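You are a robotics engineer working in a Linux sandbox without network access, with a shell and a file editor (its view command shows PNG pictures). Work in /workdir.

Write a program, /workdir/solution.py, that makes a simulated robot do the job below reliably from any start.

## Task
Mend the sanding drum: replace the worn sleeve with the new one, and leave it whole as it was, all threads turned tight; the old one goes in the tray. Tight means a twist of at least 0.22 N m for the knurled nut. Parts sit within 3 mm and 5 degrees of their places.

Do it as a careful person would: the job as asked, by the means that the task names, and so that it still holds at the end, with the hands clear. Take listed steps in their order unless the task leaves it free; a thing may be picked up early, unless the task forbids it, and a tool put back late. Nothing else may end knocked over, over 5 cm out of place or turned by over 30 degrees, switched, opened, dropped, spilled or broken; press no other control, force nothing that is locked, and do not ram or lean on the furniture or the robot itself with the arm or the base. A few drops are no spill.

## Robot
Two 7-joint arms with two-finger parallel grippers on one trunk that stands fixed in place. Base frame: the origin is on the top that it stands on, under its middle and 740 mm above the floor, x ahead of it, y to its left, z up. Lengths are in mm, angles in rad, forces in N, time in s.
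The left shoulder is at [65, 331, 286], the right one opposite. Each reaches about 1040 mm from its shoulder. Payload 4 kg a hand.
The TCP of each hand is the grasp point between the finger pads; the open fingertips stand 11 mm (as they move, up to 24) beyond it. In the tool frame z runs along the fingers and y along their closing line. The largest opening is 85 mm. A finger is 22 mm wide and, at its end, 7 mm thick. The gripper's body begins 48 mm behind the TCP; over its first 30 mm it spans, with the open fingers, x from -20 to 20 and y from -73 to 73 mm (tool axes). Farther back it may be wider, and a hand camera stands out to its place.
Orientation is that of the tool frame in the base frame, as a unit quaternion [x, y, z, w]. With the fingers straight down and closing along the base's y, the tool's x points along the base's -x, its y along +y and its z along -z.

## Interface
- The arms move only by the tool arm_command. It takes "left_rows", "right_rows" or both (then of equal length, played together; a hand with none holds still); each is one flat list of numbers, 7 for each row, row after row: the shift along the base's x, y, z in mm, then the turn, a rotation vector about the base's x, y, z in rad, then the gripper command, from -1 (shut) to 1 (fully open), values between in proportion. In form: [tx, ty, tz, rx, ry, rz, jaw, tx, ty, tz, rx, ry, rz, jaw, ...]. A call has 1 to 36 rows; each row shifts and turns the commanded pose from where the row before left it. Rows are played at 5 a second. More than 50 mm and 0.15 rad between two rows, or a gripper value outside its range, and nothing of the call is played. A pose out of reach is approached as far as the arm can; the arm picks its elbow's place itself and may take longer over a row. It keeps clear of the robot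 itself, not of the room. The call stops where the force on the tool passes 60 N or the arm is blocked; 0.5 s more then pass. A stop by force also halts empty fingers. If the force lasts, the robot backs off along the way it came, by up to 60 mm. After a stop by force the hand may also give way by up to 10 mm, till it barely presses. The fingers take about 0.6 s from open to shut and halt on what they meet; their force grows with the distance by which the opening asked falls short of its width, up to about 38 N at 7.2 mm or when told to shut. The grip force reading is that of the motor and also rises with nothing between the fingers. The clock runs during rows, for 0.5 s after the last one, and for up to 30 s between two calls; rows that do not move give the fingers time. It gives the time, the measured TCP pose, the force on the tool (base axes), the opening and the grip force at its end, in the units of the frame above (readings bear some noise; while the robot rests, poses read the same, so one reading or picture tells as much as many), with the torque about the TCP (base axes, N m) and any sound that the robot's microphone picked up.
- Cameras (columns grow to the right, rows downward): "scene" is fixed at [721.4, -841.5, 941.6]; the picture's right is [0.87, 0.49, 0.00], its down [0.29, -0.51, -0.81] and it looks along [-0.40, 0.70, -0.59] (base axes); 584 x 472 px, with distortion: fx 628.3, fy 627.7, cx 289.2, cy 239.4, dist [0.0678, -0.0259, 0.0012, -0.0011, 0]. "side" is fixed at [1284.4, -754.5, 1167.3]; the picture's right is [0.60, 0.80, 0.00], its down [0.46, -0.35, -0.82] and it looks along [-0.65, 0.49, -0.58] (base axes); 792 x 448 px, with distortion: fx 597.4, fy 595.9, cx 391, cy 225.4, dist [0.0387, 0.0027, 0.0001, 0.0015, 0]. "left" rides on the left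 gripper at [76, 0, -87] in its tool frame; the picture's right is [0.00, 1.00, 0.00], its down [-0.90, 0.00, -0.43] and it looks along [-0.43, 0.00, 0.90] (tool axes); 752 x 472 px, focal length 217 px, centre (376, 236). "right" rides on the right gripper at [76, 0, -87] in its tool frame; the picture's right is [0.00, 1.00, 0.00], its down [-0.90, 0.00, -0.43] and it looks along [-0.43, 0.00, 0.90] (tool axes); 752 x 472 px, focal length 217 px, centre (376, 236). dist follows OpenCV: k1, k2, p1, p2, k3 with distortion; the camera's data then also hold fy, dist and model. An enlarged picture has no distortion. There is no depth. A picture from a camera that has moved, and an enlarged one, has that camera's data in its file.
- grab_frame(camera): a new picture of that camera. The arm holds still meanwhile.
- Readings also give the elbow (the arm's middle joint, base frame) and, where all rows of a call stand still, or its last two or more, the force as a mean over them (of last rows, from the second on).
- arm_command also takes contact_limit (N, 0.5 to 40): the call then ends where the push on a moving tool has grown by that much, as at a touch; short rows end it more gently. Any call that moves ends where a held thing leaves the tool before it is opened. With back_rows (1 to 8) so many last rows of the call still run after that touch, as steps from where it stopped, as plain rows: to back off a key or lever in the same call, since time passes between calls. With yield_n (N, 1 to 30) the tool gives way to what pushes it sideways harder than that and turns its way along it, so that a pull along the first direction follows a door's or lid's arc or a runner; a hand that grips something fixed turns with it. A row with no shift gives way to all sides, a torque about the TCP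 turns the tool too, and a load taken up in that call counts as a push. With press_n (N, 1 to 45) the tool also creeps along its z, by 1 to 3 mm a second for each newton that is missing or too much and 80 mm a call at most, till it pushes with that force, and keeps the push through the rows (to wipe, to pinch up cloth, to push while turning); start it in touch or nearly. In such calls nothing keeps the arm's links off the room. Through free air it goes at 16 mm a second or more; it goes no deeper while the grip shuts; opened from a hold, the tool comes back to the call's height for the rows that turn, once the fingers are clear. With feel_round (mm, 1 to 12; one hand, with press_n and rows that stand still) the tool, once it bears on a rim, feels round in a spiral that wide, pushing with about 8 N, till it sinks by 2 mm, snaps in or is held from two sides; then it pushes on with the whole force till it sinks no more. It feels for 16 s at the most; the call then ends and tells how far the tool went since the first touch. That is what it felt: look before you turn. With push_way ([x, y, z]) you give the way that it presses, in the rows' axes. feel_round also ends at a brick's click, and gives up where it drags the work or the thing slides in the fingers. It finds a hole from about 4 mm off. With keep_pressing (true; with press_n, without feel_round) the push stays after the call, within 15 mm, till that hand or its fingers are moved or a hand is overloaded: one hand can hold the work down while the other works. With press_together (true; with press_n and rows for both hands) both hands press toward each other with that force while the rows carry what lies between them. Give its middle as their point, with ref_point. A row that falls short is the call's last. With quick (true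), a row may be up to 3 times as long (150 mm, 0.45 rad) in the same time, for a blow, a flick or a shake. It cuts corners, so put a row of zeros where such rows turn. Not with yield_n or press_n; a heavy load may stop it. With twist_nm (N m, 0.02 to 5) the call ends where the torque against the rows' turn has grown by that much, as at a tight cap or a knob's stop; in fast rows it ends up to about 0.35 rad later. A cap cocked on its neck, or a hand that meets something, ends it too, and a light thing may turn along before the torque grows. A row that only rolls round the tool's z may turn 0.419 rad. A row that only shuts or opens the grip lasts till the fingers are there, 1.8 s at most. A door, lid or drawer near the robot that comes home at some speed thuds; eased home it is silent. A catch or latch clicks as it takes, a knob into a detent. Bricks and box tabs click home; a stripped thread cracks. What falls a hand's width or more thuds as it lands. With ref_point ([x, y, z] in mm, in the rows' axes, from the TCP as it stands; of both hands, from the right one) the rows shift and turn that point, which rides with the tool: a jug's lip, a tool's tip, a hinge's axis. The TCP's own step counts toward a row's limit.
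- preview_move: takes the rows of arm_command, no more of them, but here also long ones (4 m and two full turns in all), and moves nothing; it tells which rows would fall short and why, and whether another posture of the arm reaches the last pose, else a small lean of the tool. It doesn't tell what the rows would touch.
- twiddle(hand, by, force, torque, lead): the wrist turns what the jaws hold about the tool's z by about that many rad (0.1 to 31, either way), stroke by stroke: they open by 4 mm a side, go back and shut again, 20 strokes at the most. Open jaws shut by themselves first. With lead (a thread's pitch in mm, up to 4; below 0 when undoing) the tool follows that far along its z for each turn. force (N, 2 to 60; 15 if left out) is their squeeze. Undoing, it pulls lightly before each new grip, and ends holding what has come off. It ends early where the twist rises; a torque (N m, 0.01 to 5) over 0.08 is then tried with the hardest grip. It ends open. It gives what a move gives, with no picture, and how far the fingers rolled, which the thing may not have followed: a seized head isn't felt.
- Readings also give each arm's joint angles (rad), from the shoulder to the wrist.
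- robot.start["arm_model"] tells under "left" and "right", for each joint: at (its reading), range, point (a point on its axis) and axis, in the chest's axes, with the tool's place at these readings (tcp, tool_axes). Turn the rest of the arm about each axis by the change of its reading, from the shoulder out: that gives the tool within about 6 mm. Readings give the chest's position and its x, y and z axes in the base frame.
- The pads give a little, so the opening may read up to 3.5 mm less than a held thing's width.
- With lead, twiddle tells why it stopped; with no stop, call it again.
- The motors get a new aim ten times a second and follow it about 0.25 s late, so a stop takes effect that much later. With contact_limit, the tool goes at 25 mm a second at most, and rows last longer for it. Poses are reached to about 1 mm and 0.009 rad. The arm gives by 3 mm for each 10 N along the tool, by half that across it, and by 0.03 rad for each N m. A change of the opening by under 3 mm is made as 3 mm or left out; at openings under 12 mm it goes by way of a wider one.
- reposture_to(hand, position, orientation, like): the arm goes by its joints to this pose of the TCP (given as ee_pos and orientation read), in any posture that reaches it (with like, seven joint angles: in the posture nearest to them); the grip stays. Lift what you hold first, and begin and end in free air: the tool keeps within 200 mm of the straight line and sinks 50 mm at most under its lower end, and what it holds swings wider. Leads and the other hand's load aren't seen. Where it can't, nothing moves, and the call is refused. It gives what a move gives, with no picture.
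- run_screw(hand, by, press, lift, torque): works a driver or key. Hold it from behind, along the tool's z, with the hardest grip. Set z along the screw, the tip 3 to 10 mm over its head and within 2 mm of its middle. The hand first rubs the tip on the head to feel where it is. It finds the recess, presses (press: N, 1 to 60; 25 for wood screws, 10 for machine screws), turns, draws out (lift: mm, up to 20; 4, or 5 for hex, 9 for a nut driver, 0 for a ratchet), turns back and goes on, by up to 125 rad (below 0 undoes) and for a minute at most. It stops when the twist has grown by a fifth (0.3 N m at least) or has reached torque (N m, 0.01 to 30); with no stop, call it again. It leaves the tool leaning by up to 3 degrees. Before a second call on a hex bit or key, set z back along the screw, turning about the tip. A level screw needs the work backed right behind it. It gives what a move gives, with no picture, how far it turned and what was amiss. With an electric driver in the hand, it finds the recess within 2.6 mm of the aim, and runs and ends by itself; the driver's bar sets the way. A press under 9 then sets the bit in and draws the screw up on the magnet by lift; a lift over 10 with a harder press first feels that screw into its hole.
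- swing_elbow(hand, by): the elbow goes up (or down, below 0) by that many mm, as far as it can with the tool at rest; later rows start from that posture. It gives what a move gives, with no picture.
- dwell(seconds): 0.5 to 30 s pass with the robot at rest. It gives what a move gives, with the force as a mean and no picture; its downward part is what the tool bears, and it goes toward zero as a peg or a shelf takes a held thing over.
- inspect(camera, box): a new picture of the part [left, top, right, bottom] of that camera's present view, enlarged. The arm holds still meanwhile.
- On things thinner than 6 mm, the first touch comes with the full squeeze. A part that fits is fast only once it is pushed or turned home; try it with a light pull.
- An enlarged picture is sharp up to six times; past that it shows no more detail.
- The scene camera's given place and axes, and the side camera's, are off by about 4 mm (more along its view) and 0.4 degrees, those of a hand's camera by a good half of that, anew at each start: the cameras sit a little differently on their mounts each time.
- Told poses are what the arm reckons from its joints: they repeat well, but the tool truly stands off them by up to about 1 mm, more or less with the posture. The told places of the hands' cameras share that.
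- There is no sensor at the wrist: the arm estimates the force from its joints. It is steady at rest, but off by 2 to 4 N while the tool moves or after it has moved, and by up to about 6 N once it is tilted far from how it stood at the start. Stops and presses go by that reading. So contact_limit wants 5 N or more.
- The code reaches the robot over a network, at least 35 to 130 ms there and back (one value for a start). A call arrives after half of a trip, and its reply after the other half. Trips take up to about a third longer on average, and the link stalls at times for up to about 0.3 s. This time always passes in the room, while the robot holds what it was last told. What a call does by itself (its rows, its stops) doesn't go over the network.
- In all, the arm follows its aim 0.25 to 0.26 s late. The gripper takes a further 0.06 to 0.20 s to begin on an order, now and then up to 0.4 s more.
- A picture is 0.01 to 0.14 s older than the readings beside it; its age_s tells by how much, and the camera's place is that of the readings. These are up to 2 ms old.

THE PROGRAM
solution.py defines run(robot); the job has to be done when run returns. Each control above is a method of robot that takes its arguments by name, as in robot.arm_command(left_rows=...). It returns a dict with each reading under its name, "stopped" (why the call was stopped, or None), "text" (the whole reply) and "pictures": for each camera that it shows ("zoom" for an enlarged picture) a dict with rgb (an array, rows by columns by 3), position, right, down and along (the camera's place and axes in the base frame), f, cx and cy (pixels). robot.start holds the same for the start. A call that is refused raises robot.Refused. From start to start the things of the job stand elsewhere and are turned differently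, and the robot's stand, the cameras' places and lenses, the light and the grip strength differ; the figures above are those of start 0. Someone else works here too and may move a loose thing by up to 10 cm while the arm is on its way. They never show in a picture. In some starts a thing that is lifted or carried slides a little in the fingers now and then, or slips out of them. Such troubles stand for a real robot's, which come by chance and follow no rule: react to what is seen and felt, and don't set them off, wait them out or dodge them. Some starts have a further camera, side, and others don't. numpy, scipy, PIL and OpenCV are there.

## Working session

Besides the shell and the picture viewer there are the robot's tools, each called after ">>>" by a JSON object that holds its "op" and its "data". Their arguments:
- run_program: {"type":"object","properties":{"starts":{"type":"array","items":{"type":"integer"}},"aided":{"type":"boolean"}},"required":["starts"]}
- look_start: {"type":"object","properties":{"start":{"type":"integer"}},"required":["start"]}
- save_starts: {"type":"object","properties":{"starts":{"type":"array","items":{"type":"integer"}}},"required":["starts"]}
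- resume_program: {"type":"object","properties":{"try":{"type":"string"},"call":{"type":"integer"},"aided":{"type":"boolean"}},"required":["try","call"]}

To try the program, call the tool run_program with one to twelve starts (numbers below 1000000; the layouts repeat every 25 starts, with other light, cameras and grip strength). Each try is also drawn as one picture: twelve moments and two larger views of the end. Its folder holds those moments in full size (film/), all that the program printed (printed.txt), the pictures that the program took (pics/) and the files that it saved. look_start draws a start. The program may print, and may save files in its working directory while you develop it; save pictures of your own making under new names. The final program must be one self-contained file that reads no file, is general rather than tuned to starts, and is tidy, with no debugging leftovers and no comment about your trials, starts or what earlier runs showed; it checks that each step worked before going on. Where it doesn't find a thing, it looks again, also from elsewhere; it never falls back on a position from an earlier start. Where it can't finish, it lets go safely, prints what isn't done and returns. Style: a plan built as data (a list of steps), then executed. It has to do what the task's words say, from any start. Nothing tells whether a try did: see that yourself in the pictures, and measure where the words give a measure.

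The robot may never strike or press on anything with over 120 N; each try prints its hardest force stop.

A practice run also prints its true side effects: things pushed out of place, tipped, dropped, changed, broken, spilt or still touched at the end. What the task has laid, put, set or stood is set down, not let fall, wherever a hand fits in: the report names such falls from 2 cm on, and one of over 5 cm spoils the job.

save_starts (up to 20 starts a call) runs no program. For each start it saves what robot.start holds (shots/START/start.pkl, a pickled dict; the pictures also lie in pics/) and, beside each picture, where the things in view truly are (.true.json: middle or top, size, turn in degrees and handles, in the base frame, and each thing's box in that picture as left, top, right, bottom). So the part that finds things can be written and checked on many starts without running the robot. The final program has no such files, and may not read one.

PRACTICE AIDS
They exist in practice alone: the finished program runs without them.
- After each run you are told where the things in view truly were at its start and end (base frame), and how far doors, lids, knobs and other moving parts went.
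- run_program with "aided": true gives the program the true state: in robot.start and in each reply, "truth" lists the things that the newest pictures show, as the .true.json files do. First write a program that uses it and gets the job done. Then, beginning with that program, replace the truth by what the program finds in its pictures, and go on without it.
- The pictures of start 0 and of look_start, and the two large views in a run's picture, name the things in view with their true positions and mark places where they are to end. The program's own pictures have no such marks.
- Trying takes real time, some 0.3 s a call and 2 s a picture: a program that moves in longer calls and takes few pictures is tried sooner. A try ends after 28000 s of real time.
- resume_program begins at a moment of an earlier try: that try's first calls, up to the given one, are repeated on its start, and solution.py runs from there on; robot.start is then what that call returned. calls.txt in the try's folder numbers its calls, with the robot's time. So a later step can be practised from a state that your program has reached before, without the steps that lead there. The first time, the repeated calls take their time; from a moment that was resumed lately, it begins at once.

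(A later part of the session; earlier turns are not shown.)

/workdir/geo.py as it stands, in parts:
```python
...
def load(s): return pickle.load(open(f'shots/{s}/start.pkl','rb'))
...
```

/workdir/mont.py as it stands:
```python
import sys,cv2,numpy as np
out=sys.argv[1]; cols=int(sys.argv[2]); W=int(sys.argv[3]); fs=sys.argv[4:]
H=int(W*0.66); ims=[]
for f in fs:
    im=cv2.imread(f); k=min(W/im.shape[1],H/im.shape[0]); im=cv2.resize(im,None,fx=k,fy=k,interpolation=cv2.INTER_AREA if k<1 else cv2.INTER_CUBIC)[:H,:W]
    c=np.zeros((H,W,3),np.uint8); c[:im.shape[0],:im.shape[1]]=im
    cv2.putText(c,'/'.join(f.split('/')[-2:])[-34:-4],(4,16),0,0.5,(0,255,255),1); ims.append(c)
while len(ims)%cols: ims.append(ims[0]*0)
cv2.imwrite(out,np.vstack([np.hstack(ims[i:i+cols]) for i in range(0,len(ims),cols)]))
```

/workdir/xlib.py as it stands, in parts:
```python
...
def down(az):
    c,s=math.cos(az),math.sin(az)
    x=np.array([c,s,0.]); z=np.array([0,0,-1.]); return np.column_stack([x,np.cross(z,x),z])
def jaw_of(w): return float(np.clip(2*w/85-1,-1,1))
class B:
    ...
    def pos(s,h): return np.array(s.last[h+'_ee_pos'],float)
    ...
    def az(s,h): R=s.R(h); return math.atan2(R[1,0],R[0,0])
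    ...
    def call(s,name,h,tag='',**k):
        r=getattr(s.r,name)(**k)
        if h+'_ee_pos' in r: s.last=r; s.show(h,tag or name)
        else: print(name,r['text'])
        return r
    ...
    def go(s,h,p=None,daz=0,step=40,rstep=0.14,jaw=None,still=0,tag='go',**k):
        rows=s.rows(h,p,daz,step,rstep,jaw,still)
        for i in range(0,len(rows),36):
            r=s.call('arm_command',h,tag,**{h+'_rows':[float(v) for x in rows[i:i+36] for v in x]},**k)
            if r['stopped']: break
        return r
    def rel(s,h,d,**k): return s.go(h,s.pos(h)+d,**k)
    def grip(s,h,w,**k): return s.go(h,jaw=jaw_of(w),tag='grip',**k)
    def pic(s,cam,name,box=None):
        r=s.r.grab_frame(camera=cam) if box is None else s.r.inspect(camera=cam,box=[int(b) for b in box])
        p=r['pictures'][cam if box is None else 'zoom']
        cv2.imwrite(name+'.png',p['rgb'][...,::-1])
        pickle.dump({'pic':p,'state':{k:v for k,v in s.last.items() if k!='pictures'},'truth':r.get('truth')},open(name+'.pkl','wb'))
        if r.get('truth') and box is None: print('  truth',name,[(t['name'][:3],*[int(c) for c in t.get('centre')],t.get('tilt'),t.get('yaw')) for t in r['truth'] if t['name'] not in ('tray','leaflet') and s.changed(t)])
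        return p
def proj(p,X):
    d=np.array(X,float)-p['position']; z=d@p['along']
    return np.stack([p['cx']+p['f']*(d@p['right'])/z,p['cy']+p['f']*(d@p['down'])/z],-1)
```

View /workdir/v/a.png

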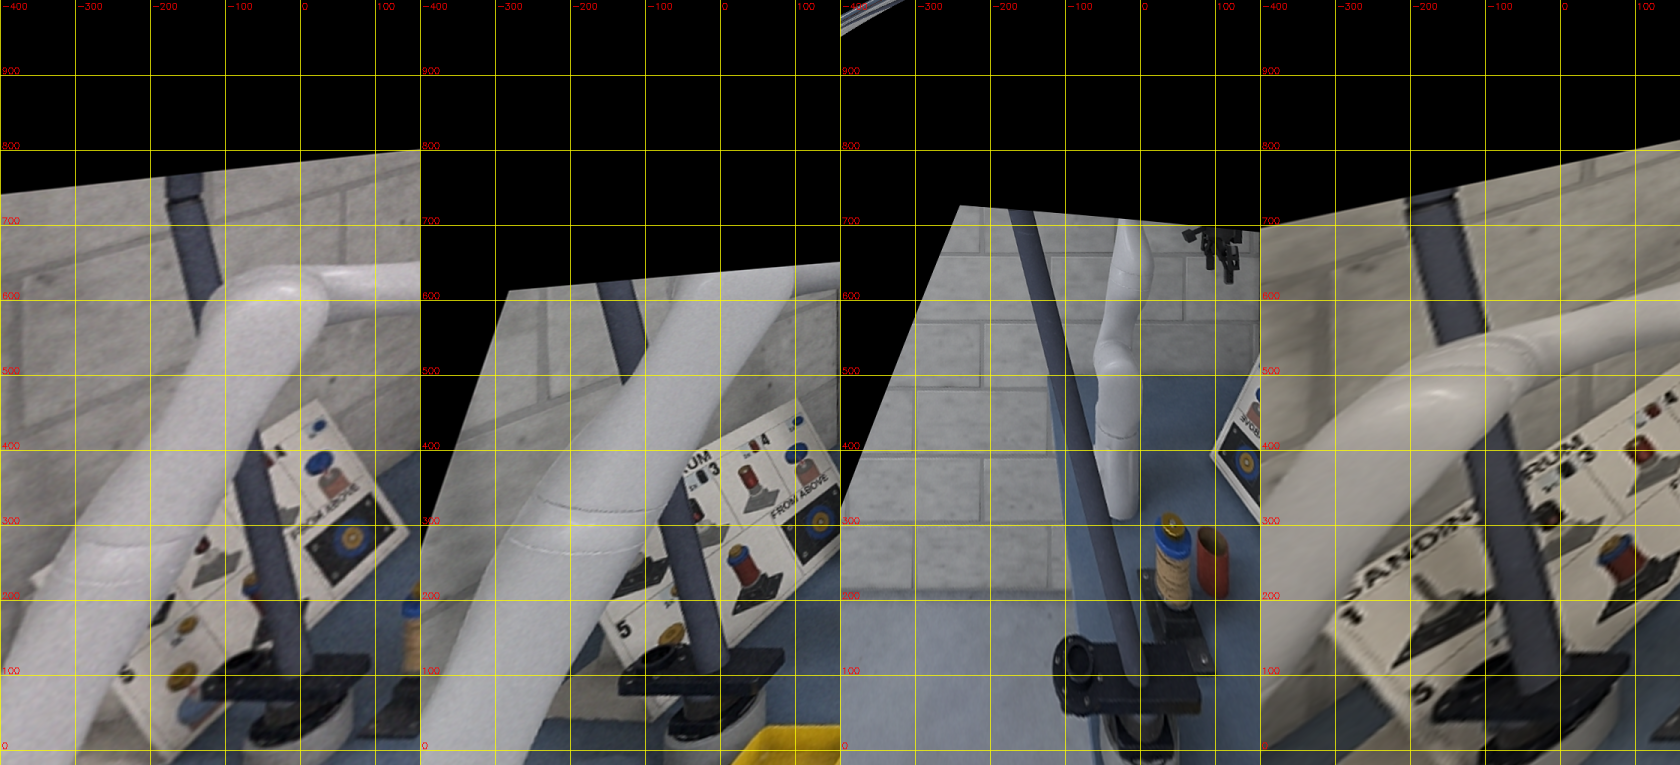

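View /workdir/v/b.png

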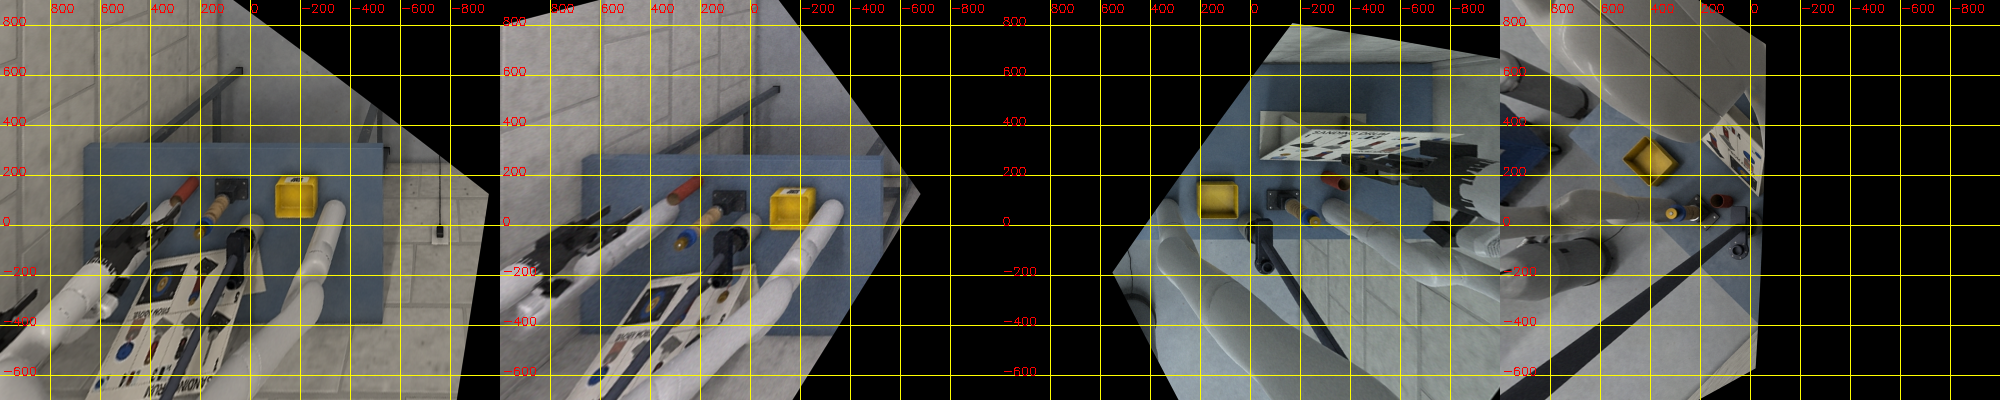

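```bash
cd /workdir; cat > e1.py <<'E'
def run(robot):
    b=B(robot); h='right'; b.jaw[h]=-1
    show=b.show; b.show=lambda *a:None
    b.grip(h,48)
    b.call('reposture_to',h,hand=h,position=[150,80,210],orientation=list(Rot.from_matrix(down(0)).as_quat()),like=[1.35,.4,0,1.7,0,1,-1.3])
    b.go(h,daz=math.pi*.75,rstep=.4); show(h,'roll')
    b.go(h,[150,80,174.5]); show(h,'down')
    for i in range(4):
        b.grip(h,0); show(h,'grip')
        r=b.go(h,daz=-math.pi,rstep=.3,tag='turn',twist_nm=0.15)
        show(h,'turn'); b.pic(h,'s')
        if r['stopped']: break
        b.grip(h,46)
        b.go(h,daz=math.pi,rstep=.4,tag='back');show(h,'back')
        b.rel(h,[0,0,-.875])
    b.grip(h,46)
    b.go(h,daz=2.2-b.az(h),rstep=.4,tag='back');show(h,'back')
    b.grip(h,0); show(h,'grip')
    for i in range(16):
        b.go(h,daz=-0.08,still=2)
        l=b.last; print(i,round(math.degrees(b.az(h)),1),l[h+'_ft_torque'][2],l[h+'_contact_force'][2],[x for x in l['text'].split('\n') if 'sound' in x or 'hear' in x]); b.pic(h,'s',None)
E
cat xlib.py e1.py > solution.py
```

```text
(no output)
```

>>> {"op": "resume_program", "data": {"try": "012_start0", "call": 285, "aided": true}}

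```text
start 0: the program ran to its end; ended at 544 s after 42 calls; force stops 0; side effects: drum nut is still touched; picture: runs/013_start0/film.png
truly, at the start (base frame, mm): new sleeve middle [172.0, 237.0, 37.0], turned 87.0 degrees; guide ring middle [150.0, 80.0, 139.0], turned 90.0 degrees; knurled nut middle [150.0, 80.0, 153.0], turned 90.0 degrees; worn sleeve middle [150.0, 80.0, 95.0], turned 90.0 degrees; tray top [140.0, -190.0, 4.0], turned 90.0 degrees
truly, at the end (base frame, mm): new sleeve middle [150.0, 80.0, 95.0], turned 87.0 degrees; guide ring middle [150.0, 80.0, 139.0], turned 83.0 degrees; knurled nut middle [150.0, 80.0, 156.0], turned 10.0 degrees; worn sleeve middle [169.0, -149.0, 41.0], turned 90.0 degrees; tray top [139.0, -191.0, 4.0], turned 90.0 degrees; tray middle [139.0, -191.0, 20.0], turned 90.0 degrees; leaflet middle [-196.0, 167.0, 133.0], turned 99.0 degrees
[roll] t=513.5 p=[150.6, 80.2, 209.9] az=135.0 z=[0.19 0.17] F=[-1.7, -1.2, 1.6] T=[0.27, -0.29, -0.29] w=48.0 g=0.0 q=[ 0.6  1.1 -1.7  1.7  1.   1.6  0. ] 
[down] t=514.4 p=[149.0, 80.3, 174.5] az=135.0 z=[ 0.11 -0.04] F=[-1.9, 0.3, 0.4] T=[-0.08, -0.37, -0.29] w=48.0 g=0.1 q=[ 0.6  1.1 -1.7  1.8  1.1  1.6 -0. ] 
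[grip] t=515.9 p=[149.4, 80.5, 174.8] az=135.0 z=[0.26 0.02] F=[-0.5, 2.2, 0.5] T=[-0.07, -0.4, -0.3] w=36.0 g=37.7 q=[ 0.6  1.1 -1.7  1.8  1.1  1.6 -0. ] 
[turn] t=517.1 p=[149.8, 80.4, 174.6] az=110.7 z=[0. 0.] F=[-0.6, 0.2, 0.6] T=[0.21, -0.37, -0.31] w=36.0 g=37.7 q=[ 0.6  0.9 -1.4  1.8  0.9  1.3 -0.3] STOP
      ['stopped in row 3 (right hand): the torque grew by the amount asked; the commanded pose is now the measured one']
  truth s [('new', 150, 80, 95, 0, 87.0), ('gui', 150, 80, 139, 0, 83.0), ('knu', 150, 80, 157, 0, 84.0), ('wor', 169, -149, 41, 0, 90.0)]
[back] t=519.2 p=[149.7, 80.2, 174.2] az=126.4 z=[-0.1   0.05] F=[-0.3, -0.1, 1.5] T=[0.11, -0.15, -0.4] w=46.0 g=0.1 q=[ 0.6  0.9 -1.5  1.8  1.   1.4 -0.1] 
[grip] t=520.4 p=[149.7, 80.4, 174.4] az=126.4 z=[-0.1   0.05] F=[-0.1, 0.0, 1.4] T=[0.07, -0.1, -0.38] w=35.2 g=38.0 q=[ 0.6  0.9 -1.5  1.8  1.   1.4 -0.1] 
0 121.8 -0.44 2.0 []
  truth s [('knu', 150, 80, 157, 0, 79.0)]
1 117.1 -0.47 1.4 []
  truth s [('knu', 150, 80, 157, 0, 74.0)]
2 112.7 -0.33 1.6 []
  truth s [('knu', 150, 80, 157, 0, 70.0)]
3 107.8 -0.24 2.2 []
  truth s [('knu', 150, 80, 157, 0, 65.0)]
4 103.4 -0.19 0.8 []
  truth s [('knu', 150, 80, 157, 0, 60.0)]
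5 98.9 -0.19 1.1 []
  truth s [('knu', 150, 80, 157, 0, 56.0)]
6 94.2 -0.12 1.1 []
  truth s [('knu', 150, 80, 156, 0, 51.0)]
7 89.5 -0.09 0.3 []
  truth s [('knu', 150, 80, 156, 0, 46.0)]
8 85.1 -0.15 -0.4 []
  truth s [('knu', 150, 80, 156, 0, 42.0)]
9 80.3 -0.08 -0.9 []
  truth s [('knu', 150, 80, 156, 0, 37.0)]
10 75.9 -0.05 1.6 []
  truth s [('knu', 150, 80, 156, 0, 33.0)]
11 71.3 -0.1 2.8 []
  truth s [('knu', 150, 80, 156, 0, 28.0)]
12 66.7 -0.18 2.0 []
  truth s [('knu', 150, 80, 156, 0, 24.0)]
13 62.1 -0.09 0.4 []
  truth s [('knu', 150, 80, 156, 0, 19.0)]
14 57.5 -0.07 -1.2 []
  truth s [('knu', 150, 80, 156, 0, 14.0)]
15 52.7 -0.13 0.0 []
  truth s [('knu', 150, 80, 156, 0, 10.0)]
```

```bash
cd /workdir; cd $(ls -d runs/* | tail -1); cut -c1-260 printed.txt | head -22; tail -1 calls.txt
```

```text
[roll] t=513.5 p=[150.6, 80.2, 209.9] az=135.0 z=[0.19 0.17] F=[-1.7, -1.2, 1.6] T=[0.27, -0.29, -0.29] w=48.0 g=0.0 q=[ 0.6  1.1 -1.7  1.7  1.   1.6  0. ] 
[down] t=514.4 p=[149.0, 80.3, 174.5] az=135.0 z=[ 0.11 -0.04] F=[-1.9, 0.3, 0.4] T=[-0.08, -0.37, -0.29] w=48.0 g=0.1 q=[ 0.6  1.1 -1.7  1.8  1.1  1.6 -0. ] 
[grip] t=515.9 p=[149.4, 80.5, 174.8] az=135.0 z=[0.26 0.02] F=[-0.5, 2.2, 0.5] T=[-0.07, -0.4, -0.3] w=36.0 g=37.7 q=[ 0.6  1.1 -1.7  1.8  1.1  1.6 -0. ] 
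[turn] t=517.1 p=[149.8, 80.4, 174.6] az=110.7 z=[0. 0.] F=[-0.6, 0.2, 0.6] T=[0.21, -0.37, -0.31] w=36.0 g=37.7 q=[ 0.6  0.9 -1.4  1.8  0.9  1.3 -0.3] STOP
      ['stopped in row 3 (right hand): the torque grew by the amount asked; the commanded pose is now the measured one']
  truth s [('new', 150, 80, 95, 0, 87.0), ('gui', 150, 80, 139, 0, 83.0), ('knu', 150, 80, 157, 0, 84.0), ('wor', 169, -149, 41, 0, 90.0)]
[back] t=519.2 p=[149.7, 80.2, 174.2] az=126.4 z=[-0.1   0.05] F=[-0.3, -0.1, 1.5] T=[0.11, -0.15, -0.4] w=46.0 g=0.1 q=[ 0.6  0.9 -1.5  1.8  1.   1.4 -0.1] 
[grip] t=520.4 p=[149.7, 80.4, 174.4] az=126.4 z=[-0.1   0.05] F=[-0.1, 0.0, 1.4] T=[0.07, -0.1, -0.38] w=35.2 g=38.0 q=[ 0.6  0.9 -1.5  1.8  1.   1.4 -0.1] 
0 121.8 -0.44 2.0 []
  truth s [('knu', 150, 80, 157, 0, 79.0)]
1 117.1 -0.47 1.4 []
  truth s [('knu', 150, 80, 157, 0, 74.0)]
2 112.7 -0.33 1.6 []
  truth s [('knu', 150, 80, 157, 0, 70.0)]
3 107.8 -0.24 2.2 []
  truth s [('knu', 150, 80, 157, 0, 65.0)]
4 103.4 -0.19 0.8 []
  truth s [('knu', 150, 80, 157, 0, 60.0)]
5 98.9 -0.19 1.1 []
  truth s [('knu', 150, 80, 157, 0, 56.0)]
6 94.2 -0.12 1.1 []
  truth s [('knu', 150, 80, 156, 0, 51.0)]
327 543.5 s grab_frame
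```

```bash
cd /workdir; cat >> xlib.py <<'E'
def fk(model,q,chest=(0,0,285.8)):
    R=np.eye(3); t=np.zeros(3)
    for a,p,ax,v in zip(model['at'],model['point'],model['axis'],q):
        ax=np.array(ax)/np.linalg.norm(ax); r=Rot.from_rotvec(ax*(v-a)).as_matrix(); p=np.array(p)
        t=t+R@(p-r@p); R=R@r
    return R@model['tcp']+t+chest, R@np.array(model['tool_axes']).T
E
python3 - <<'E'
import pickle
exec(open('/workdir/xlib.py').read())
for s in (0,3):
  m=pickle.load(open(f'/workdir/shots/{s}/start.pkl','rb'))['arm_model']
  for h in m:
    for q in ([0,0,0,0,0,0,0],[.5,.3,0,1.7,0,math.pi-2,.4],[.5,-.3,0,.4,0,1.6,0]):
        p,R=fk(m[h],q); print(h,q,p,'x',R[:,0],'z',R[:,2],math.atan2(R[1,0],R[0,0]))
m=pickle.load(open(f'/workdir/shots/0/start.pkl','rb'))['arm_model']
open('/workdir/m0.py','w').write('M0='+repr(m)+'\n')
E
cat > e1.py <<'E'
def run(robot):
    b=B(robot); h='right'; b.jaw[h]=-1
    show=b.show; b.show=lambda *a:None
    b.grip(h,48)
    def joints(h,q):
        p,R=fk(M0[h],q)
        try: b.call('reposture_to',h,hand=h,position=[float(v) for v in p],orientation=list(Rot.from_matrix(R).as_quat()),like=q); show(h,'joints')
        except robot.Refused as e: print('refused',e)
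    joints('left',[1.2,-.3,0,.4,0,1.6,2.4])
    b.call('reposture_to',h,hand=h,position=[150,80,210],orientation=list(Rot.from_matrix(down(0)).as_quat()),like=[1.35,.4,0,1.7,0,1,-1.3])
    for d in [45,45,45,-45,-45,-45,-45,45,45]:
        b.go(h,daz=math.radians(d),rstep=.4); print(round(math.degrees(b.az(h))),b.last[h+'_joint angles'],b.last[h+'_elbow'],b.pos(h))
    b.go(h,[150,80,174.5]); show(h,'down')
    def tz(): return b.last[h+'_ft_torque'][2]
    for i in range(40):
        b.grip(h,0,still=3); t0=tz()
        r=b.go(h,daz=-math.pi/2 if i<5 else -.25,rstep=.3,tag='turn',still=3); t1=tz(); txt=[x for x in b.last['text'].split('\n') if not x.startswith(('left','right','chest','clock'))]
        a=b.az(h)
        b.grip(h,46,still=3); t2=tz()
        print(i,round(math.degrees(a)),'T',t0,t1,t2,'d',round(t1-t2,2),b.pos(h),txt); b.pic(h,'s')
        if b.az(h)<-.3: b.go(h,b.pos(h)+[0,0,-.44],daz=.8-b.az(h),rstep=.14,tag='back')
        if t1-t2>.6 or txt: break
E
cat xlib.py m0.py e1.py > solution.py
```

```text
left [0, 0, 0, 0, 0, 0, 0] [  60.14  328.58 1330.52] x [-1. -0.  0.] z [ 0. -0.  1.] -3.1415760084629576
left [0.5, 0.3, 0, 1.7, 0, 1.1415926535897931, 0.4] [419.25 132.18 247.44] x [ 0.62 -0.78 -0.  ] z [-0.  0. -1.] -0.9000041081987518
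left [0.5, -0.3, 0, 0.4, 0, 1.6, 0] [247.11 226.2  960.67] x [ 0.11 -0.06  0.99] z [ 0.87 -0.48 -0.13] -0.5000493656460309
right [0, 0, 0, 0, 0, 0, 0] [  59.93 -328.58 1330.49] x [-1.  0. -0.] z [-0. -0.  1.] 3.1414432047760243
right [0.5, 0.3, 0, 1.7, 0, 1.1415926535897931, 0.4] [ 419.36 -132.15  247.54] x [0.62 0.78 0.  ] z [ 0. -0. -1.] 0.8999011655342598
right [0.5, -0.3, 0, 0.4, 0, 1.6, 0] [ 247.06 -226.25  960.77] x [0.11 0.06 0.99] z [ 0.87  0.48 -0.13] 0.49952408078833194
left [0, 0, 0, 0, 0, 0, 0] [  60.18  328.73 1330.44] x [-1.  0.  0.] z [ 0. -0.  1.] 3.141348609313623
left [0.5, 0.3, 0, 1.7, 0, 1.1415926535897931, 0.4] [419.23 132.25 247.43] x [ 0.62 -0.78 -0.  ] z [-0. -0. -1.] -0.9000983067848203
left [0.5, -0.3, 0, 0.4, 0, 1.6, 0] [247.17 226.23 960.55] x [ 0.11 -0.06  0.99] z [ 0.87 -0.48 -0.13] -0.4998660291643345
right [0, 0, 0, 0, 0, 0, 0] [  60.03 -328.66 1330.49] x [-1.  0. -0.] z [-0.  0.  1.] 3.1412823107260555
right [0.5, 0.3, 0, 1.7, 0, 1.1415926535897931, 0.4] [ 419.31 -132.23  247.52] x [0.62 0.78 0.  ] z [ 0.  0. -1.] 0.8999818407843623
right [0.5, -0.3, 0, 0.4, 0, 1.6, 0] [ 247.12 -226.29  960.69] x [0.11 0.06 0.99] z [ 0.87  0.48 -0.13] 0.5003567332091671
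```

>>> {"op": "resume_program", "data": {"try": "013_start0", "call": 327, "aided": true}}

```text
start 0: the program ran to its end; ended at 806 s after 185 calls; force stops 0; side effects: none; picture: runs/014_start0/film.png
truly, at the start (base frame, mm): new sleeve middle [172.0, 237.0, 37.0], turned 87.0 degrees; guide ring middle [150.0, 80.0, 139.0], turned 90.0 degrees; knurled nut middle [150.0, 80.0, 153.0], turned 90.0 degrees; worn sleeve middle [150.0, 80.0, 95.0], turned 90.0 degrees; tray top [140.0, -190.0, 4.0], turned 90.0 degrees
truly, at the end (base frame, mm): new sleeve middle [150.0, 80.0, 95.0], turned 87.0 degrees; guide ring middle [150.0, 80.0, 139.0], turned 82.0 degrees; knurled nut middle [150.0, 80.0, 153.0], turned 134.0 degrees; worn sleeve middle [169.0, -149.0, 41.0], turned 90.0 degrees; tray top [139.0, -191.0, 4.0], turned 90.0 degrees; tray middle [139.0, -191.0, 20.0], turned 90.0 degrees; leaflet middle [-196.0, 167.0, 133.0], turned 99.0 degrees
, 80, 154, 0, -163.0)]
8 -11 T -0.06 -0.2 -0.18 d -0.02 [150.6  79.7 175.1] []
  truth s [('knu', 150, 80, 154, 0, -177.0)]
9 -26 T -0.18 -0.16 -0.15 d -0.01 [150.5  79.5 175.1] []
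  truth s [('knu', 150, 80, 154, 0, 169.0)]
10 31 T -0.3 -0.06 -0.14 d 0.08 [150.2  80.6 174.7] []
  truth s [('knu', 150, 80, 154, 0, 154.0)]
11 17 T -0.22 -0.16 -0.15 d -0.01 [150.3  80.4 174.8] []
  truth s [('knu', 150, 80, 153, 0, 147.0)]
12 3 T -0.1 0.09 -0.1 d 0.19 [150.5  80.2 174.9] []
  truth s [('knu', 150, 80, 153, 0, 139.0)]
13 -11 T 0.07 -0.05 -0.28 d 0.23 [150.2  80.1 174.9] []
  truth s [('knu', 150, 80, 153, 0, 136.0)]
14 -26 T -0.18 -0.25 -0.21 d -0.04 [150.5  80.4 174.9] []
  truth s []
15 31 T -0.22 -0.33 -0.3 d -0.03 [150.3  80.5 175.2] []
  truth s []
16 18 T -0.22 -0.1 -0.24 d 0.14 [150.1  80.2 175.3] []
  truth s [('knu', 150, 80, 153, 0, 135.0)]
17 2 T -0.03 -0.2 -0.2 d 0.0 [150.5  80.1 174.5] []
  truth s []
18 -11 T -0.39 0.14 -0.14 d 0.28 [150.4  80.1 174.7] []
  truth s [('gui', 150, 80, 139, 0, 82.0)]
19 -26 T 0.01 -0.34 -0.17 d -0.17 [150.3  80.4 174.8] []
  truth s []
20 31 T 0.03 -0.08 -0.17 d 0.09 [151.   80.8 174.5] []
  truth s []
21 17 T -0.15 0.19 -0.17 d 0.36 [150.8  80.4 174.6] []
  truth s []
22 2 T 0.08 -0.47 -0.1 d -0.37 [150.6  80.5 174.7] []
  truth s []
23 -11 T -0.13 0.25 0.02 d 0.23 [150.4  80.  174.6] []
  truth s []
24 -26 T 0.18 -0.47 -0.24 d -0.23 [150.6  79.8 174.6] []
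  truth s []
25 32 T -0.1 -0.36 -0.14 d -0.22 [150.7  80.7 174.9] []
  truth s []
26 18 T -0.23 0.04 -0.18 d 0.22 [150.4  80.3 175. ] []
  truth s []
27 3 T -0.08 -0.35 -0.29 d -0.06 [151.1  80.2 175.3] []
  truth s []
28 -11 T -0.44 0.13 -0.19 d 0.32 [150.5  80.7 175. ] []
  truth s []
29 -26 T -0.04 -0.22 -0.19 d -0.03 [150.7  80.3 174.8] []
  truth s []
30 31 T -0.16 -0.53 -0.26 d -0.27 [150.2  80.8 174.9] []
  truth s []
31 18 T -0.3 0.11 -0.16 d 0.27 [150.3  80.2 175.1] []
  truth s [('knu', 150, 80, 153, 0, 134.0)]
32 3 T -0.04 -0.47 -0.24 d -0.23 [150.6  80.  175.4] []
  truth s []
33 -11 T -0.4 0.26 -0.19 d 0.45 [150.3  80.7 175.3] []
  truth s []
34 -26 T -0.23 -0.35 -0.3 d -0.05 [150.7  79.7 175.4] []
  truth s []
35 32 T -0.1 -0.46 -0.31 d -0.15 [150.6  80.8 174.8] []
  truth s []
36 18 T -0.44 0.12 -0.25 d 0.37 [150.5  80.4 175. ] []
  truth s []
37 3 T -0.24 -0.33 -0.28 d -0.05 [150.8  80.1 175.3] []
  truth s []
38 -10 T -0.36 0.11 -0.29 d 0.4 [150.3  80.1 174.9] []
  truth s []
39 -25 T -0.19 -0.06 -0.14 d 0.08 [150.1  80.6 175. ] []
  truth s []
```

```bash
cd /workdir; cd $(ls -d runs/* | tail -1); cut -c1-220 printed.txt | head -26; tail -1 calls.txt
```

```text
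[joints] t=549.2 p=[136.5, 129.2, 960.4] az=-167.0 z=[ 20.74 -52.85] F=[0.1, -0.8, 3.5] T=[0.31, 0.05, 0.03] w=85.2 g=0.1 q=[ 1.2 -0.3 -0.   0.4  0.   1.6  2.4] 
45 [0.915, 0.435, -0.616, 1.728, 0.281, 1.066, -0.834] [171.0, -196.3, 669.0] [149.8  80.7 210.1]
90 [0.611, 0.675, -1.218, 1.714, 0.668, 1.241, -0.419] [277.0, -190.0, 618.0] [150.3  80.3 210.1]
135 [0.578, 1.059, -1.716, 1.716, 1.045, 1.623, 0.014] [371.8, -141.9, 496.9] [149.5  80.6 209.8]
90 [0.613, 0.672, -1.215, 1.716, 0.668, 1.239, -0.424] [276.0, -189.8, 619.1] [150.1  79.9 210.2]
45 [0.92, 0.435, -0.614, 1.724, 0.283, 1.07, -0.848] [171.1, -196.0, 669.0] [149.7  80.7 210.4]
0 [1.344, 0.361, -0.007, 1.742, -0.002, 1.038, -1.353] [98.9, -186.0, 679.9] [149.6  80.  210.8]
-45 [1.791, 0.394, 0.611, 1.761, -0.258, 1.066, -1.88] [30.0, -167.0, 672.9] [149.5  79.7 210. ]
0 [1.347, 0.363, -0.003, 1.74, -0.002, 1.04, -1.351] [98.0, -185.2, 679.0] [150.   80.4 209.9]
45 [0.922, 0.435, -0.614, 1.726, 0.284, 1.072, -0.845] [171.1, -195.0, 669.1] [149.4  79.6 209.6]
[down] t=565.2 p=[150.6, 80.5, 174.9] az=45.0 z=[ 0.19 -0.17] F=[-0.3, 0.3, -0.2] T=[-0.03, -0.29, -0.36] w=48.4 g=0.0 q=[ 0.9  0.5 -0.6  1.8  0.3  1.  -0.9] 
0 -45 T -0.35 -0.12 -0.16 d 0.04 [150.9  80.3 175. ] []
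  truth s [('new', 150, 80, 95, 0, 87.0), ('gui', 150, 80, 139, 0, 83.0), ('knu', 150, 80, 156, 0, -121.0), ('wor', 169, -149, 41, 0, 90.0)]
1 -44 T -0.23 -0.25 -0.18 d -0.07 [150.5  80.5 175. ] []
  truth s [('knu', 150, 80, 155, 0, 149.0)]
2 -44 T -0.02 -0.19 -0.18 d -0.01 [150.9  80.4 174.7] []
  truth s [('knu', 150, 80, 155, 0, 59.0)]
3 -44 T -0.3 -0.24 -0.32 d 0.08 [150.3  80.4 174.7] []
  truth s [('knu', 150, 80, 154, 0, -31.0)]
4 -45 T -0.22 -0.24 -0.27 d 0.03 [150.9  80.7 174.8] []
  truth s [('knu', 150, 80, 154, 0, -121.0)]
5 31 T -0.12 -0.13 -0.11 d -0.02 [150.3  80.4 175.2] []
  truth s [('knu', 150, 80, 154, 0, -135.0)]
6 17 T -0.1 -0.14 -0.18 d 0.04 [150.4  80.3 175.2] []
  truth s [('knu', 150, 80, 154, 0, -149.0)]
7 3 T -0.22 -0.09 -0.06 d -0.03 [150.4  80.2 175.1] []
512 805.6 s arm_command
```

```bash
cd /workdir; grep grab_frame runs/014_start0/calls.txt | awk '$1>327' | sed -n '9,11p'; cat > e1.py <<'E'
def run(robot):
    b=B(robot); h='right'; b.jaw[h]=jaw_of(46)
    show=b.show; b.show=lambda *a:None
    b.pic(h,'s')
    b.go(h,daz=.9-b.az(h),rstep=.14,tag='back')
    b.grip(h,0); show(h,'grip')
    for tw in [.2,.2,.2,.3,.3,.4,.5,.7,1.0,1.5]:
        a=b.az(h)
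        r=b.go(h,daz=-.6,rstep=.02,twist_nm=tw); print(tw,round(math.degrees(a-b.az(h)),1),b.last[h+'_ft_torque'][2],b.last[h+'_width'],[x[:90] for x in b.last['text'].split('\n') if not x.startswith(('left','right','chest','clock'))]); b.pic(h,'s')
E
cat xlib.py m0.py e1.py > solution.py
```

```text
381 631.7 s grab_frame
385 636.6 s grab_frame
390 643.9 s grab_frame
```

>>> {"op": "resume_program", "data": {"try": "014_start0", "call": 385, "aided": true}}

```text
start 0: the program ran to its end; ended at 684 s after 23 calls; force stops 0; side effects: drum nut is still touched; picture: runs/015_start0/film.png
truly, at the start (base frame, mm): new sleeve middle [172.0, 237.0, 37.0], turned 87.0 degrees; guide ring middle [150.0, 80.0, 139.0], turned 90.0 degrees; knurled nut middle [150.0, 80.0, 153.0], turned 90.0 degrees; worn sleeve middle [150.0, 80.0, 95.0], turned 90.0 degrees; tray top [140.0, -190.0, 4.0], turned 90.0 degrees
truly, at the end (base frame, mm): new sleeve middle [150.0, 80.0, 95.0], turned 87.0 degrees; guide ring middle [150.0, 80.0, 139.0], turned 80.0 degrees; knurled nut middle [150.0, 80.0, 153.0], turned 133.0 degrees; worn sleeve middle [169.0, -149.0, 41.0], turned 90.0 degrees; tray top [139.0, -191.0, 4.0], turned 90.0 degrees; tray middle [139.0, -191.0, 20.0], turned 90.0 degrees; leaflet middle [-196.0, 167.0, 133.0], turned 99.0 degrees
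  truth s [('new', 150, 80, 95, 0, 87.0), ('gui', 150, 80, 139, 0, 83.0), ('knu', 150, 80, 154, 0, 169.0), ('wor', 169, -149, 41, 0, 90.0)]
[grip] t=640.6 p=[150.1, 80.7, 174.9] az=51.4 z=[ 0.05 -0.1 ] F=[-1.2, -2.1, 0.6] T=[0.56, -0.04, -0.26] w=36.0 g=37.7 q=[ 2.   0.5  0.9  1.8 -0.5  1.   0. ] 
0.2 16.1 -0.23 36.0 ['stopped in row 15 (right hand): the torque grew by the amount asked; the commanded pose is']
  truth s [('knu', 150, 80, 153, 0, 153.0)]
0.2 5.9 -0.46 36.0 ['stopped in row 7 (right hand): the torque grew by the amount asked; the commanded pose is ']
  truth s [('knu', 150, 80, 153, 0, 147.0)]
0.2 0.0 -0.21 36.0 ['stopped in row 3 (right hand): the torque grew by the amount asked; the commanded pose is ']
  truth s [('knu', 150, 80, 153, 0, 146.0)]
0.3 1.7 -0.4 36.0 ['stopped in row 3 (right hand): the torque grew by the amount asked; the commanded pose is ']
  truth s [('knu', 150, 80, 153, 0, 145.0)]
0.3 0.5 -0.35 36.0 ['stopped in row 3 (right hand): the torque grew by the amount asked; the commanded pose is ']
  truth s [('knu', 150, 80, 153, 0, 143.0)]
0.4 2.1 -0.15 36.0 ['stopped in row 3 (right hand): the torque grew by the amount asked; the commanded pose is ']
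  truth s [('gui', 150, 80, 139, 0, 82.0), ('knu', 150, 80, 153, 0, 142.0)]
0.5 23.2 -0.23 34.8 ['stopped in row 22 (right hand): the torque grew by the amount asked; the commanded pose is']
  truth s [('knu', 150, 80, 153, 0, 138.0)]
0.7 33.3 0.31 34.8 []
  truth s [('gui', 150, 80, 139, 0, 81.0), ('knu', 150, 80, 153, 0, 135.0)]
1.0 34.7 0.44 35.6 []
  truth s [('knu', 150, 80, 153, 0, 134.0)]
1.5 35.1 0.23 35.6 []
  truth s [('gui', 150, 80, 139, 0, 80.0), ('knu', 150, 80, 153, 0, 133.0)]
```

```bash
cd /workdir; cat > e1.py <<'E'
def run(robot):
    b=B(robot); h='right'; b.jaw[h]=jaw_of(46)
    show=b.show; b.show=lambda *a:None
    b.pic(h,'s')
    b.go(h,daz=.6-b.az(h),rstep=.14,tag='back')
    for tw in [.1,.15,.22,.3,.4,.5,.7,1.0,1.5]:
        b.call('twiddle',h,hand=h,by=1.2,torque=tw,lead=1.75,force=20); print(tw,b.last['clock'],round(math.degrees(b.az(h)),1),b.pos(h),b.last[h+'_width'],[x[:150] for x in b.last['text'].split('\n') if not x.startswith(('left','right','chest','clock'))]); b.pic(h,'s')
        b.jaw[h]=jaw_of(50)
        b.go(h,[150.4,80.3,173],daz=.6-b.az(h),rstep=.14,tag='back')
E
cat xlib.py m0.py e1.py > solution.py
```

```text
(no output)
```

>>> {"op": "resume_program", "data": {"try": "014_start0", "call": 385, "aided": true}}

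```text
start 0: the program ran to its end; ended at 760 s after 29 calls; force stops 0; side effects: none; picture: runs/016_start0/film.png
truly, at the start (base frame, mm): new sleeve middle [172.0, 237.0, 37.0], turned 87.0 degrees; guide ring middle [150.0, 80.0, 139.0], turned 90.0 degrees; knurled nut middle [150.0, 80.0, 153.0], turned 90.0 degrees; worn sleeve middle [150.0, 80.0, 95.0], turned 90.0 degrees; tray top [140.0, -190.0, 4.0], turned 90.0 degrees
truly, at the end (base frame, mm): new sleeve middle [150.0, 80.0, 95.0], turned 87.0 degrees; guide ring middle [150.0, 80.0, 139.0], turned 82.0 degrees; knurled nut middle [150.0, 80.0, 153.0], turned 133.0 degrees; worn sleeve middle [169.0, -149.0, 41.0], turned 90.0 degrees; tray top [139.0, -191.0, 4.0], turned 90.0 degrees; tray middle [139.0, -191.0, 20.0], turned 90.0 degrees; leaflet middle [-196.0, 167.0, 133.0], turned 99.0 degrees
  truth s [('new', 150, 80, 95, 0, 87.0), ('gui', 150, 80, 139, 0, 83.0), ('knu', 150, 80, 154, 0, 169.0), ('wor', 169, -149, 41, 0, 90.0)]
0.1 651.5 16.9 [150.7  80.4 174.9] 52.4 ['fingers rolled: 0.209', 'strokes: 2', 'stopped: the twist at the wrist rose to the torque asked for']
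  truth s [('knu', 150, 80, 153, 0, 151.0)]
0.15 664.8 27.4 [150.   80.1 173.3] 53.6 ['fingers rolled: 0.017', 'strokes: 2', 'stopped: the twist at the wrist rose to the torque asked for']
  truth s [('knu', 150, 80, 153, 0, 139.0)]
0.22 678.0 33.7 [150.7  80.6 173. ] 52.4 ['fingers rolled: 0.017', 'strokes: 2', 'stopped: the twist at the wrist rose to the torque asked for']
  truth s [('knu', 150, 80, 153, 0, 138.0)]
0.3 691.2 32.9 [150.7  80.8 172.8] 52.4 ['fingers rolled: 0.017', 'strokes: 2', 'stopped: the twist at the wrist rose to the torque asked for']
  truth s [('knu', 150, 80, 153, 0, 137.0)]
0.4 704.6 29.9 [150.4  80.4 172.8] 53.2 ['fingers rolled: 0.017', 'strokes: 2', 'stopped: the twist at the wrist rose to the torque asked for']
  truth s [('knu', 150, 80, 153, 0, 135.0)]
0.5 718.1 28.4 [150.6  80.5 173.1] 53.2 ['fingers rolled: 0.035', 'strokes: 2', 'stopped: the twist at the wrist rose to the torque asked for']
  truth s []
0.7 735.7 -33.4 [150.   80.2 172.8] 53.2 ['fingers rolled: 1.204', 'strokes: 3']
  truth s [('knu', 150, 80, 153, 0, 134.0)]
1.0 746.9 -34.6 [150.2  80.2 172.1] 53.2 ['fingers rolled: 1.204', 'strokes: 2']
  truth s [('gui', 150, 80, 139, 0, 82.0), ('knu', 150, 80, 153, 0, 133.0)]
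1.5 757.3 -34.3 [150.   80.2 173.4] 53.2 ['fingers rolled: 1.204', 'strokes: 2']
  truth s []
```

```bash
cd /workdir; cat > e1.py <<'E'
def nominal(h,p,az):
    s=1 if h=='right' else -1
    w=np.array(p)+[0,0,309.5]-[60,-330*s,285.8]
    r=math.hypot(w[0],w[1]); a=math.atan2(w[1],w[0]); d2=r*r+w[2]**2
    j4=math.acos((d2-420.8**2-314.4**2)/(2*420.8*314.4)); j2=math.atan2(r,w[2])-math.atan2(314.4*math.sin(j4),420.8+314.4*math.cos(j4))
    return [s*a,j2,0,j4,0,math.pi-j2-j4,s*((az-a+math.pi)%(2*math.pi)-math.pi)]
def run(robot):
    b=B(robot); M=robot.start['arm_model']; show=b.show; b.show=lambda *a:None
    T={t['name']:t for t in robot.start['truth']}
    D=np.array(T['guide ring']['centre']); h='right' if D[1]>0 else 'left'; o='left' if h=='right' else 'right'; s=1 if h=='right' else -1
    def joints(h,q):
        p,R=fk(M[h],q)
        try: b.call('reposture_to',h,hand=h,position=[float(v) for v in p],orientation=list(Rot.from_matrix(R).as_quat()),like=[float(v) for v in q]); 
        except robot.Refused as e: print('refused',e)
        if b.last['stopped']: print(b.last['stopped'])
    def tidy(): return np.round(b.last[h+'_joint angles'],2)
    a=math.atan2(D[1]-330*s,D[0]-60)
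    joints(o,[-s*a,-.3,0,.4,0,1.6,b.last[o+'_joint angles'][6]])
    b.go(h,[*b.pos(h)[:2],400])
    joints(h,nominal(h,[170,-60*s,360],0)); b.pic(h,'v0')
    b.go(h,[190,110*s,360]); b.pic(h,'v1')
    b.go(h,[230,230*s,360]); b.pic(h,'v2'); b.pic('scene','v3')
    b.go(h,[D[0],D[1],260]); q0=tidy()
    b.call('swing_elbow',h,hand=h,by=300); print(q0,tidy(),b.pos(h),b.last['text'].split('\n')[-1])
    b.go(h,[D[0],D[1],200],jaw=jaw_of(50))
    for k,az in enumerate([0,-1.0,1.0]):
        joints(h,nominal(h,[D[0],D[1],200],az))
        p=b.pic(h,'w%d'%k); u,v=proj(p,D+[0,0,8]); b.pic(h,'d%d'%k,[u-80,v-60,u+80,v+60])
    joints(h,nominal(h,[D[0],D[1],200],0))
    print([x for x in b.last['text'].split('\n') if 'allow' in x])
    b.grip(h,0); print('grip',b.last[h+'_gripper_force'], 't',b.last['clock'])
E
cat xlib.py e1.py > solution.py
```

```text
(no output)
```

>>> {"op": "run_program", "data": {"starts": [1,3,5,7,13,14], "aided": true}}

```text
start 1: the program ran to its end; ended at 41 s after 23 calls; force stops 0; side effects: none; picture: runs/017_start1/film.png
truly, at the start (base frame, mm): new sleeve middle [225.0, 420.0, 37.0], turned -23.0 degrees; guide ring middle [150.0, 180.0, 139.0], turned 90.0 degrees; knurled nut middle [150.0, 180.0, 153.0], turned 90.0 degrees; worn sleeve middle [150.0, 180.0, 95.0], turned 90.0 degrees; tray top [140.0, -90.0, 4.0], turned 90.0 degrees; tray middle [140.0, -90.0, 20.0], turned 90.0 degrees
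truly, at the end (base frame, mm): new sleeve middle [225.0, 420.0, 37.0], turned -23.0 degrees; guide ring middle [150.0, 180.0, 139.0], turned 90.0 degrees; knurled nut middle [150.0, 180.0, 153.0], turned 90.0 degrees; worn sleeve middle [150.0, 180.0, 95.0], turned 90.0 degrees; tray top [140.0, -90.0, 4.0], turned 90.0 degrees; tray middle [140.0, -90.0, 20.0], turned 90.0 degrees; leaflet middle [-218.0, 197.0, 133.0], turned 95.0 degrees
  truth v0 [('new', 225, 420, 37, 0, -23.0), ('gui', 150, 180, 139, 0, 90.0), ('knu', 150, 180, 153, 0, 90.0), ('wor', 150, 180, 95, 0, 90.0)]
  truth v1 []
  truth v2 []
  truth v3 []
[ 1.35  0.53 -0.08  1.3   0.04  1.31 -1.42] [ 1.35  0.53 -0.08  1.29  0.04  1.32 -1.42] [150.6 179.5 261. ] chest axes: [[1.0, 0.0, 0.0], [0.0, 1.0, 0.0], [0.0, 0.0, 1.0]]
  truth w0 []
  truth w1 []
  truth w2 []
[]
grip 34.0 t 40.7

start 3: the program ran to its end; ended at 42 s after 23 calls; force stops 0; side effects: none; picture: runs/017_start3/film.png
truly, at the start (base frame, mm): new sleeve middle [194.0, -428.0, 37.0], turned -174.0 degrees; guide ring middle [100.0, -130.0, 139.0], turned -90.0 degrees; knurled nut middle [100.0, -130.0, 153.0], turned -90.0 degrees; worn sleeve middle [100.0, -130.0, 95.0], turned -90.0 degrees; tray top [110.0, 140.0, 4.0], turned -90.0 degrees; leaflet middle [350.0, -245.0, 133.0], turned -87.0 degrees
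truly, at the end (base frame, mm): new sleeve middle [194.0, -428.0, 37.0], turned -174.0 degrees; guide ring middle [100.0, -130.0, 139.0], turned -90.0 degrees; knurled nut middle [100.0, -130.0, 153.0], turned -90.0 degrees; worn sleeve middle [100.0, -130.0, 95.0], turned -90.0 degrees; tray top [110.0, 140.0, 4.0], turned -90.0 degrees; leaflet middle [350.0, -245.0, 133.0], turned -87.0 degrees; tray middle [110.0, 140.0, 20.0], turned -90.0 degrees
  truth v0 [('new', 194, -428, 37, 0, -174.0), ('gui', 100, -130, 139, 0, -90.0), ('knu', 100, -130, 153, 0, -90.0), ('wor', 100, -130, 95, 0, -90.0)]
  truth v1 []
  truth v2 []
  truth v3 []
[ 1.4   0.4  -0.12  1.5   0.05  1.24 -1.53] [ 1.4   0.41 -0.12  1.5   0.05  1.24 -1.52] [  99.9 -129.9  261.2] chest axes: [[1.0, 0.0, 0.0], [0.0, 1.0, 0.0], [0.0, 0.0, 1.0]]
  truth w0 []
  truth w1 []
  truth w2 []
[]
grip 24.7 t 41.9

start 5: the program ran to its end; ended at 41 s after 23 calls; force stops 0; side effects: none; picture: runs/017_start5/film.png
truly, at the start (base frame, mm): new sleeve middle [17.0, 201.0, 37.0], turned 167.0 degrees; guide ring middle [100.0, 130.0, 139.0], turned 90.0 degrees; knurled nut middle [100.0, 130.0, 153.0], turned 90.0 degrees; worn sleeve middle [100.0, 130.0, 95.0], turned 90.0 degrees; tray top [90.0, -140.0, 4.0], turned 90.0 degrees
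truly, at the end (base frame, mm): new sleeve middle [17.0, 201.0, 37.0], turned 167.0 degrees; guide ring middle [100.0, 130.0, 139.0], turned 90.0 degrees; knurled nut middle [100.0, 130.0, 153.0], turned 90.0 degrees; worn sleeve middle [100.0, 130.0, 95.0], turned 90.0 degrees; tray top [90.0, -140.0, 4.0], turned 90.0 degrees; tray middle [90.0, -140.0, 20.0], turned 90.0 degrees; leaflet middle [-227.0, 265.0, 133.0], turned 100.0 degrees
  truth v0 [('new', 17, 201, 37, 0, 167.0), ('gui', 100, 130, 139, 0, 90.0), ('knu', 100, 130, 153, 0, 90.0), ('wor', 100, 130, 95, 0, 90.0)]
  truth v1 []
  truth v2 []
  truth v3 []
[ 1.42  0.4  -0.09  1.5   0.04  1.23 -1.51] [ 1.42  0.4  -0.09  1.5   0.03  1.24 -1.51] [100.5 129.6 260.3] chest axes: [[1.0, 0.0, 0.0], [0.0, 1.0, 0.0], [0.0, 0.0, 1.0]]
  truth w0 []
  truth w1 []
  truth w2 []
[]
grip 26.9 t 40.8

start 7: the program ran to its end; ended at 41 s after 23 calls; force stops 0; side effects: none; picture: runs/017_start7/film.png
truly, at the start (base frame, mm): new sleeve middle [174.0, 213.0, 37.0], turned 0.0 degrees; guide ring middle [100.0, 80.0, 139.0], turned 90.0 degrees; knurled nut middle [100.0, 80.0, 153.0], turned 90.0 degrees; worn sleeve middle [100.0, 80.0, 95.0], turned 90.0 degrees; tray top [90.0, -190.0, 4.0], turned 90.0 degrees
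truly, at the end (base frame, mm): new sleeve middle [174.0, 213.0, 37.0], turned 0.0 degrees; guide ring middle [100.0, 80.0, 139.0], turned 90.0 degrees; knurled nut middle [100.0, 80.0, 153.0], turned 90.0 degrees; worn sleeve middle [100.0, 80.0, 95.0], turned 90.0 degrees; tray top [90.0, -190.0, 4.0], turned 90.0 degrees; tray middle [90.0, -190.0, 20.0], turned 90.0 degrees; leaflet middle [-278.0, 170.0, 133.0], turned 99.0 degrees
  truth v0 [('new', 174, 213, 37, 0, 0.0), ('gui', 100, 80, 139, 0, 90.0), ('knu', 100, 80, 153, 0, 90.0), ('wor', 100, 80, 95, 0, 90.0)]
  truth v1 []
  truth v2 []
  truth v3 []
[ 1.39  0.3  -0.11  1.67  0.04  1.18 -1.51] [ 1.39  0.3  -0.11  1.66  0.04  1.18 -1.51] [100.1  79.9 259.9] chest axes: [[1.0, 0.0, 0.0], [0.0, 1.0, 0.0], [0.0, 0.0, 1.0]]
  truth w0 []
  truth w1 []
  truth w2 []
[]
grip 35.7 t 40.7

start 13: the program ran to its end; ended at 42 s after 23 calls; force stops 0; side effects: none; picture: runs/017_start13/film.png
truly, at the start (base frame, mm): new sleeve middle [93.0, 91.0, 37.0], turned 18.0 degrees; guide ring middle [49.0, 191.0, 139.0], turned -135.0 degrees; knurled nut middle [49.0, 191.0, 153.0], turned -135.0 degrees; worn sleeve middle [49.0, 191.0, 95.0], turned -135.0 degrees; tray top [247.0, 375.0, 4.0], turned -135.0 degrees; leaflet middle [328.0, 43.0, 133.0], turned -135.0 degrees; tray middle [247.0, 375.0, 20.0], turned -135.0 degrees
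truly, at the end (base frame, mm): new sleeve middle [93.0, 91.0, 37.0], turned 18.0 degrees; guide ring middle [49.0, 191.0, 139.0], turned -135.0 degrees; knurled nut middle [49.0, 191.0, 153.0], turned -135.0 degrees; worn sleeve middle [49.0, 191.0, 95.0], turned -135.0 degrees; tray top [247.0, 375.0, 4.0], turned -135.0 degrees; leaflet middle [328.0, 43.0, 133.0], turned -135.0 degrees; tray middle [247.0, 375.0, 20.0], turned -135.0 degrees
  truth v0 [('new', 93, 91, 37, 0, 18.0), ('gui', 49, 191, 139, 0, -135.0), ('knu', 49, 191, 153, 0, -135.0), ('wor', 49, 191, 95, 0, -135.0)]
  truth v1 []
  truth v2 []
  truth v3 []
[ 1.54  0.54 -0.09  1.28  0.05  1.32 -1.62] [ 1.54  0.54 -0.09  1.28  0.05  1.32 -1.62] [ 49.2 191.5 260.2] head pan, tilt: [0.403, 1.112]
  truth w0 []
  truth w1 []
  truth w2 []
[]
grip 25.0 t 41.6

start 14: the program ran to its end; ended at 39 s after 23 calls; force stops 0; side effects: none; picture: runs/017_start14/film.png
truly, at the start (base frame, mm): new sleeve middle [194.0, -181.0, 37.0], turned -123.0 degrees; guide ring middle [100.0, -130.0, 139.0], turned -90.0 degrees; knurled nut middle [100.0, -130.0, 153.0], turned -90.0 degrees; worn sleeve middle [100.0, -130.0, 95.0], turned -90.0 degrees; tray top [110.0, 140.0, 4.0], turned -90.0 degrees; leaflet middle [443.0, -236.0, 133.0], turned -98.0 degrees
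truly, at the end (base frame, mm): new sleeve middle [194.0, -181.0, 37.0], turned -123.0 degrees; guide ring middle [100.0, -130.0, 139.0], turned -90.0 degrees; knurled nut middle [100.0, -130.0, 153.0], turned -90.0 degrees; worn sleeve middle [100.0, -130.0, 95.0], turned -90.0 degrees; tray top [110.0, 140.0, 4.0], turned -90.0 degrees; tray middle [110.0, 140.0, 20.0], turned -90.0 degrees; leaflet middle [443.0, -236.0, 133.0], turned -98.0 degrees
  truth v0 [('new', 194, -181, 37, 0, -123.0), ('gui', 100, -130, 139, 0, -90.0), ('knu', 100, -130, 153, 0, -90.0), ('wor', 100, -130, 95, 0, -90.0)]
  truth v1 []
  truth v2 []
  truth v3 []
[ 1.42  0.41 -0.09  1.5   0.04  1.24 -1.52] [ 1.42  0.41 -0.09  1.5   0.04  1.24 -1.52] [ 100.1 -129.5  259.7] chest axes: [[1.0, 0.0, 0.0], [0.0, 1.0, 0.0], [0.0, 0.0, 1.0]]
  truth w0 []
  truth w1 []
  truth w2 []
[]
grip 27.8 t 38.9
```

```bash
cd /workdir/runs; python3 ../mont.py ../v/a.png 4 480 017_start{1,3,5,13}/{v0,v2,d1,d2}.png
```

```text
(no output)
```

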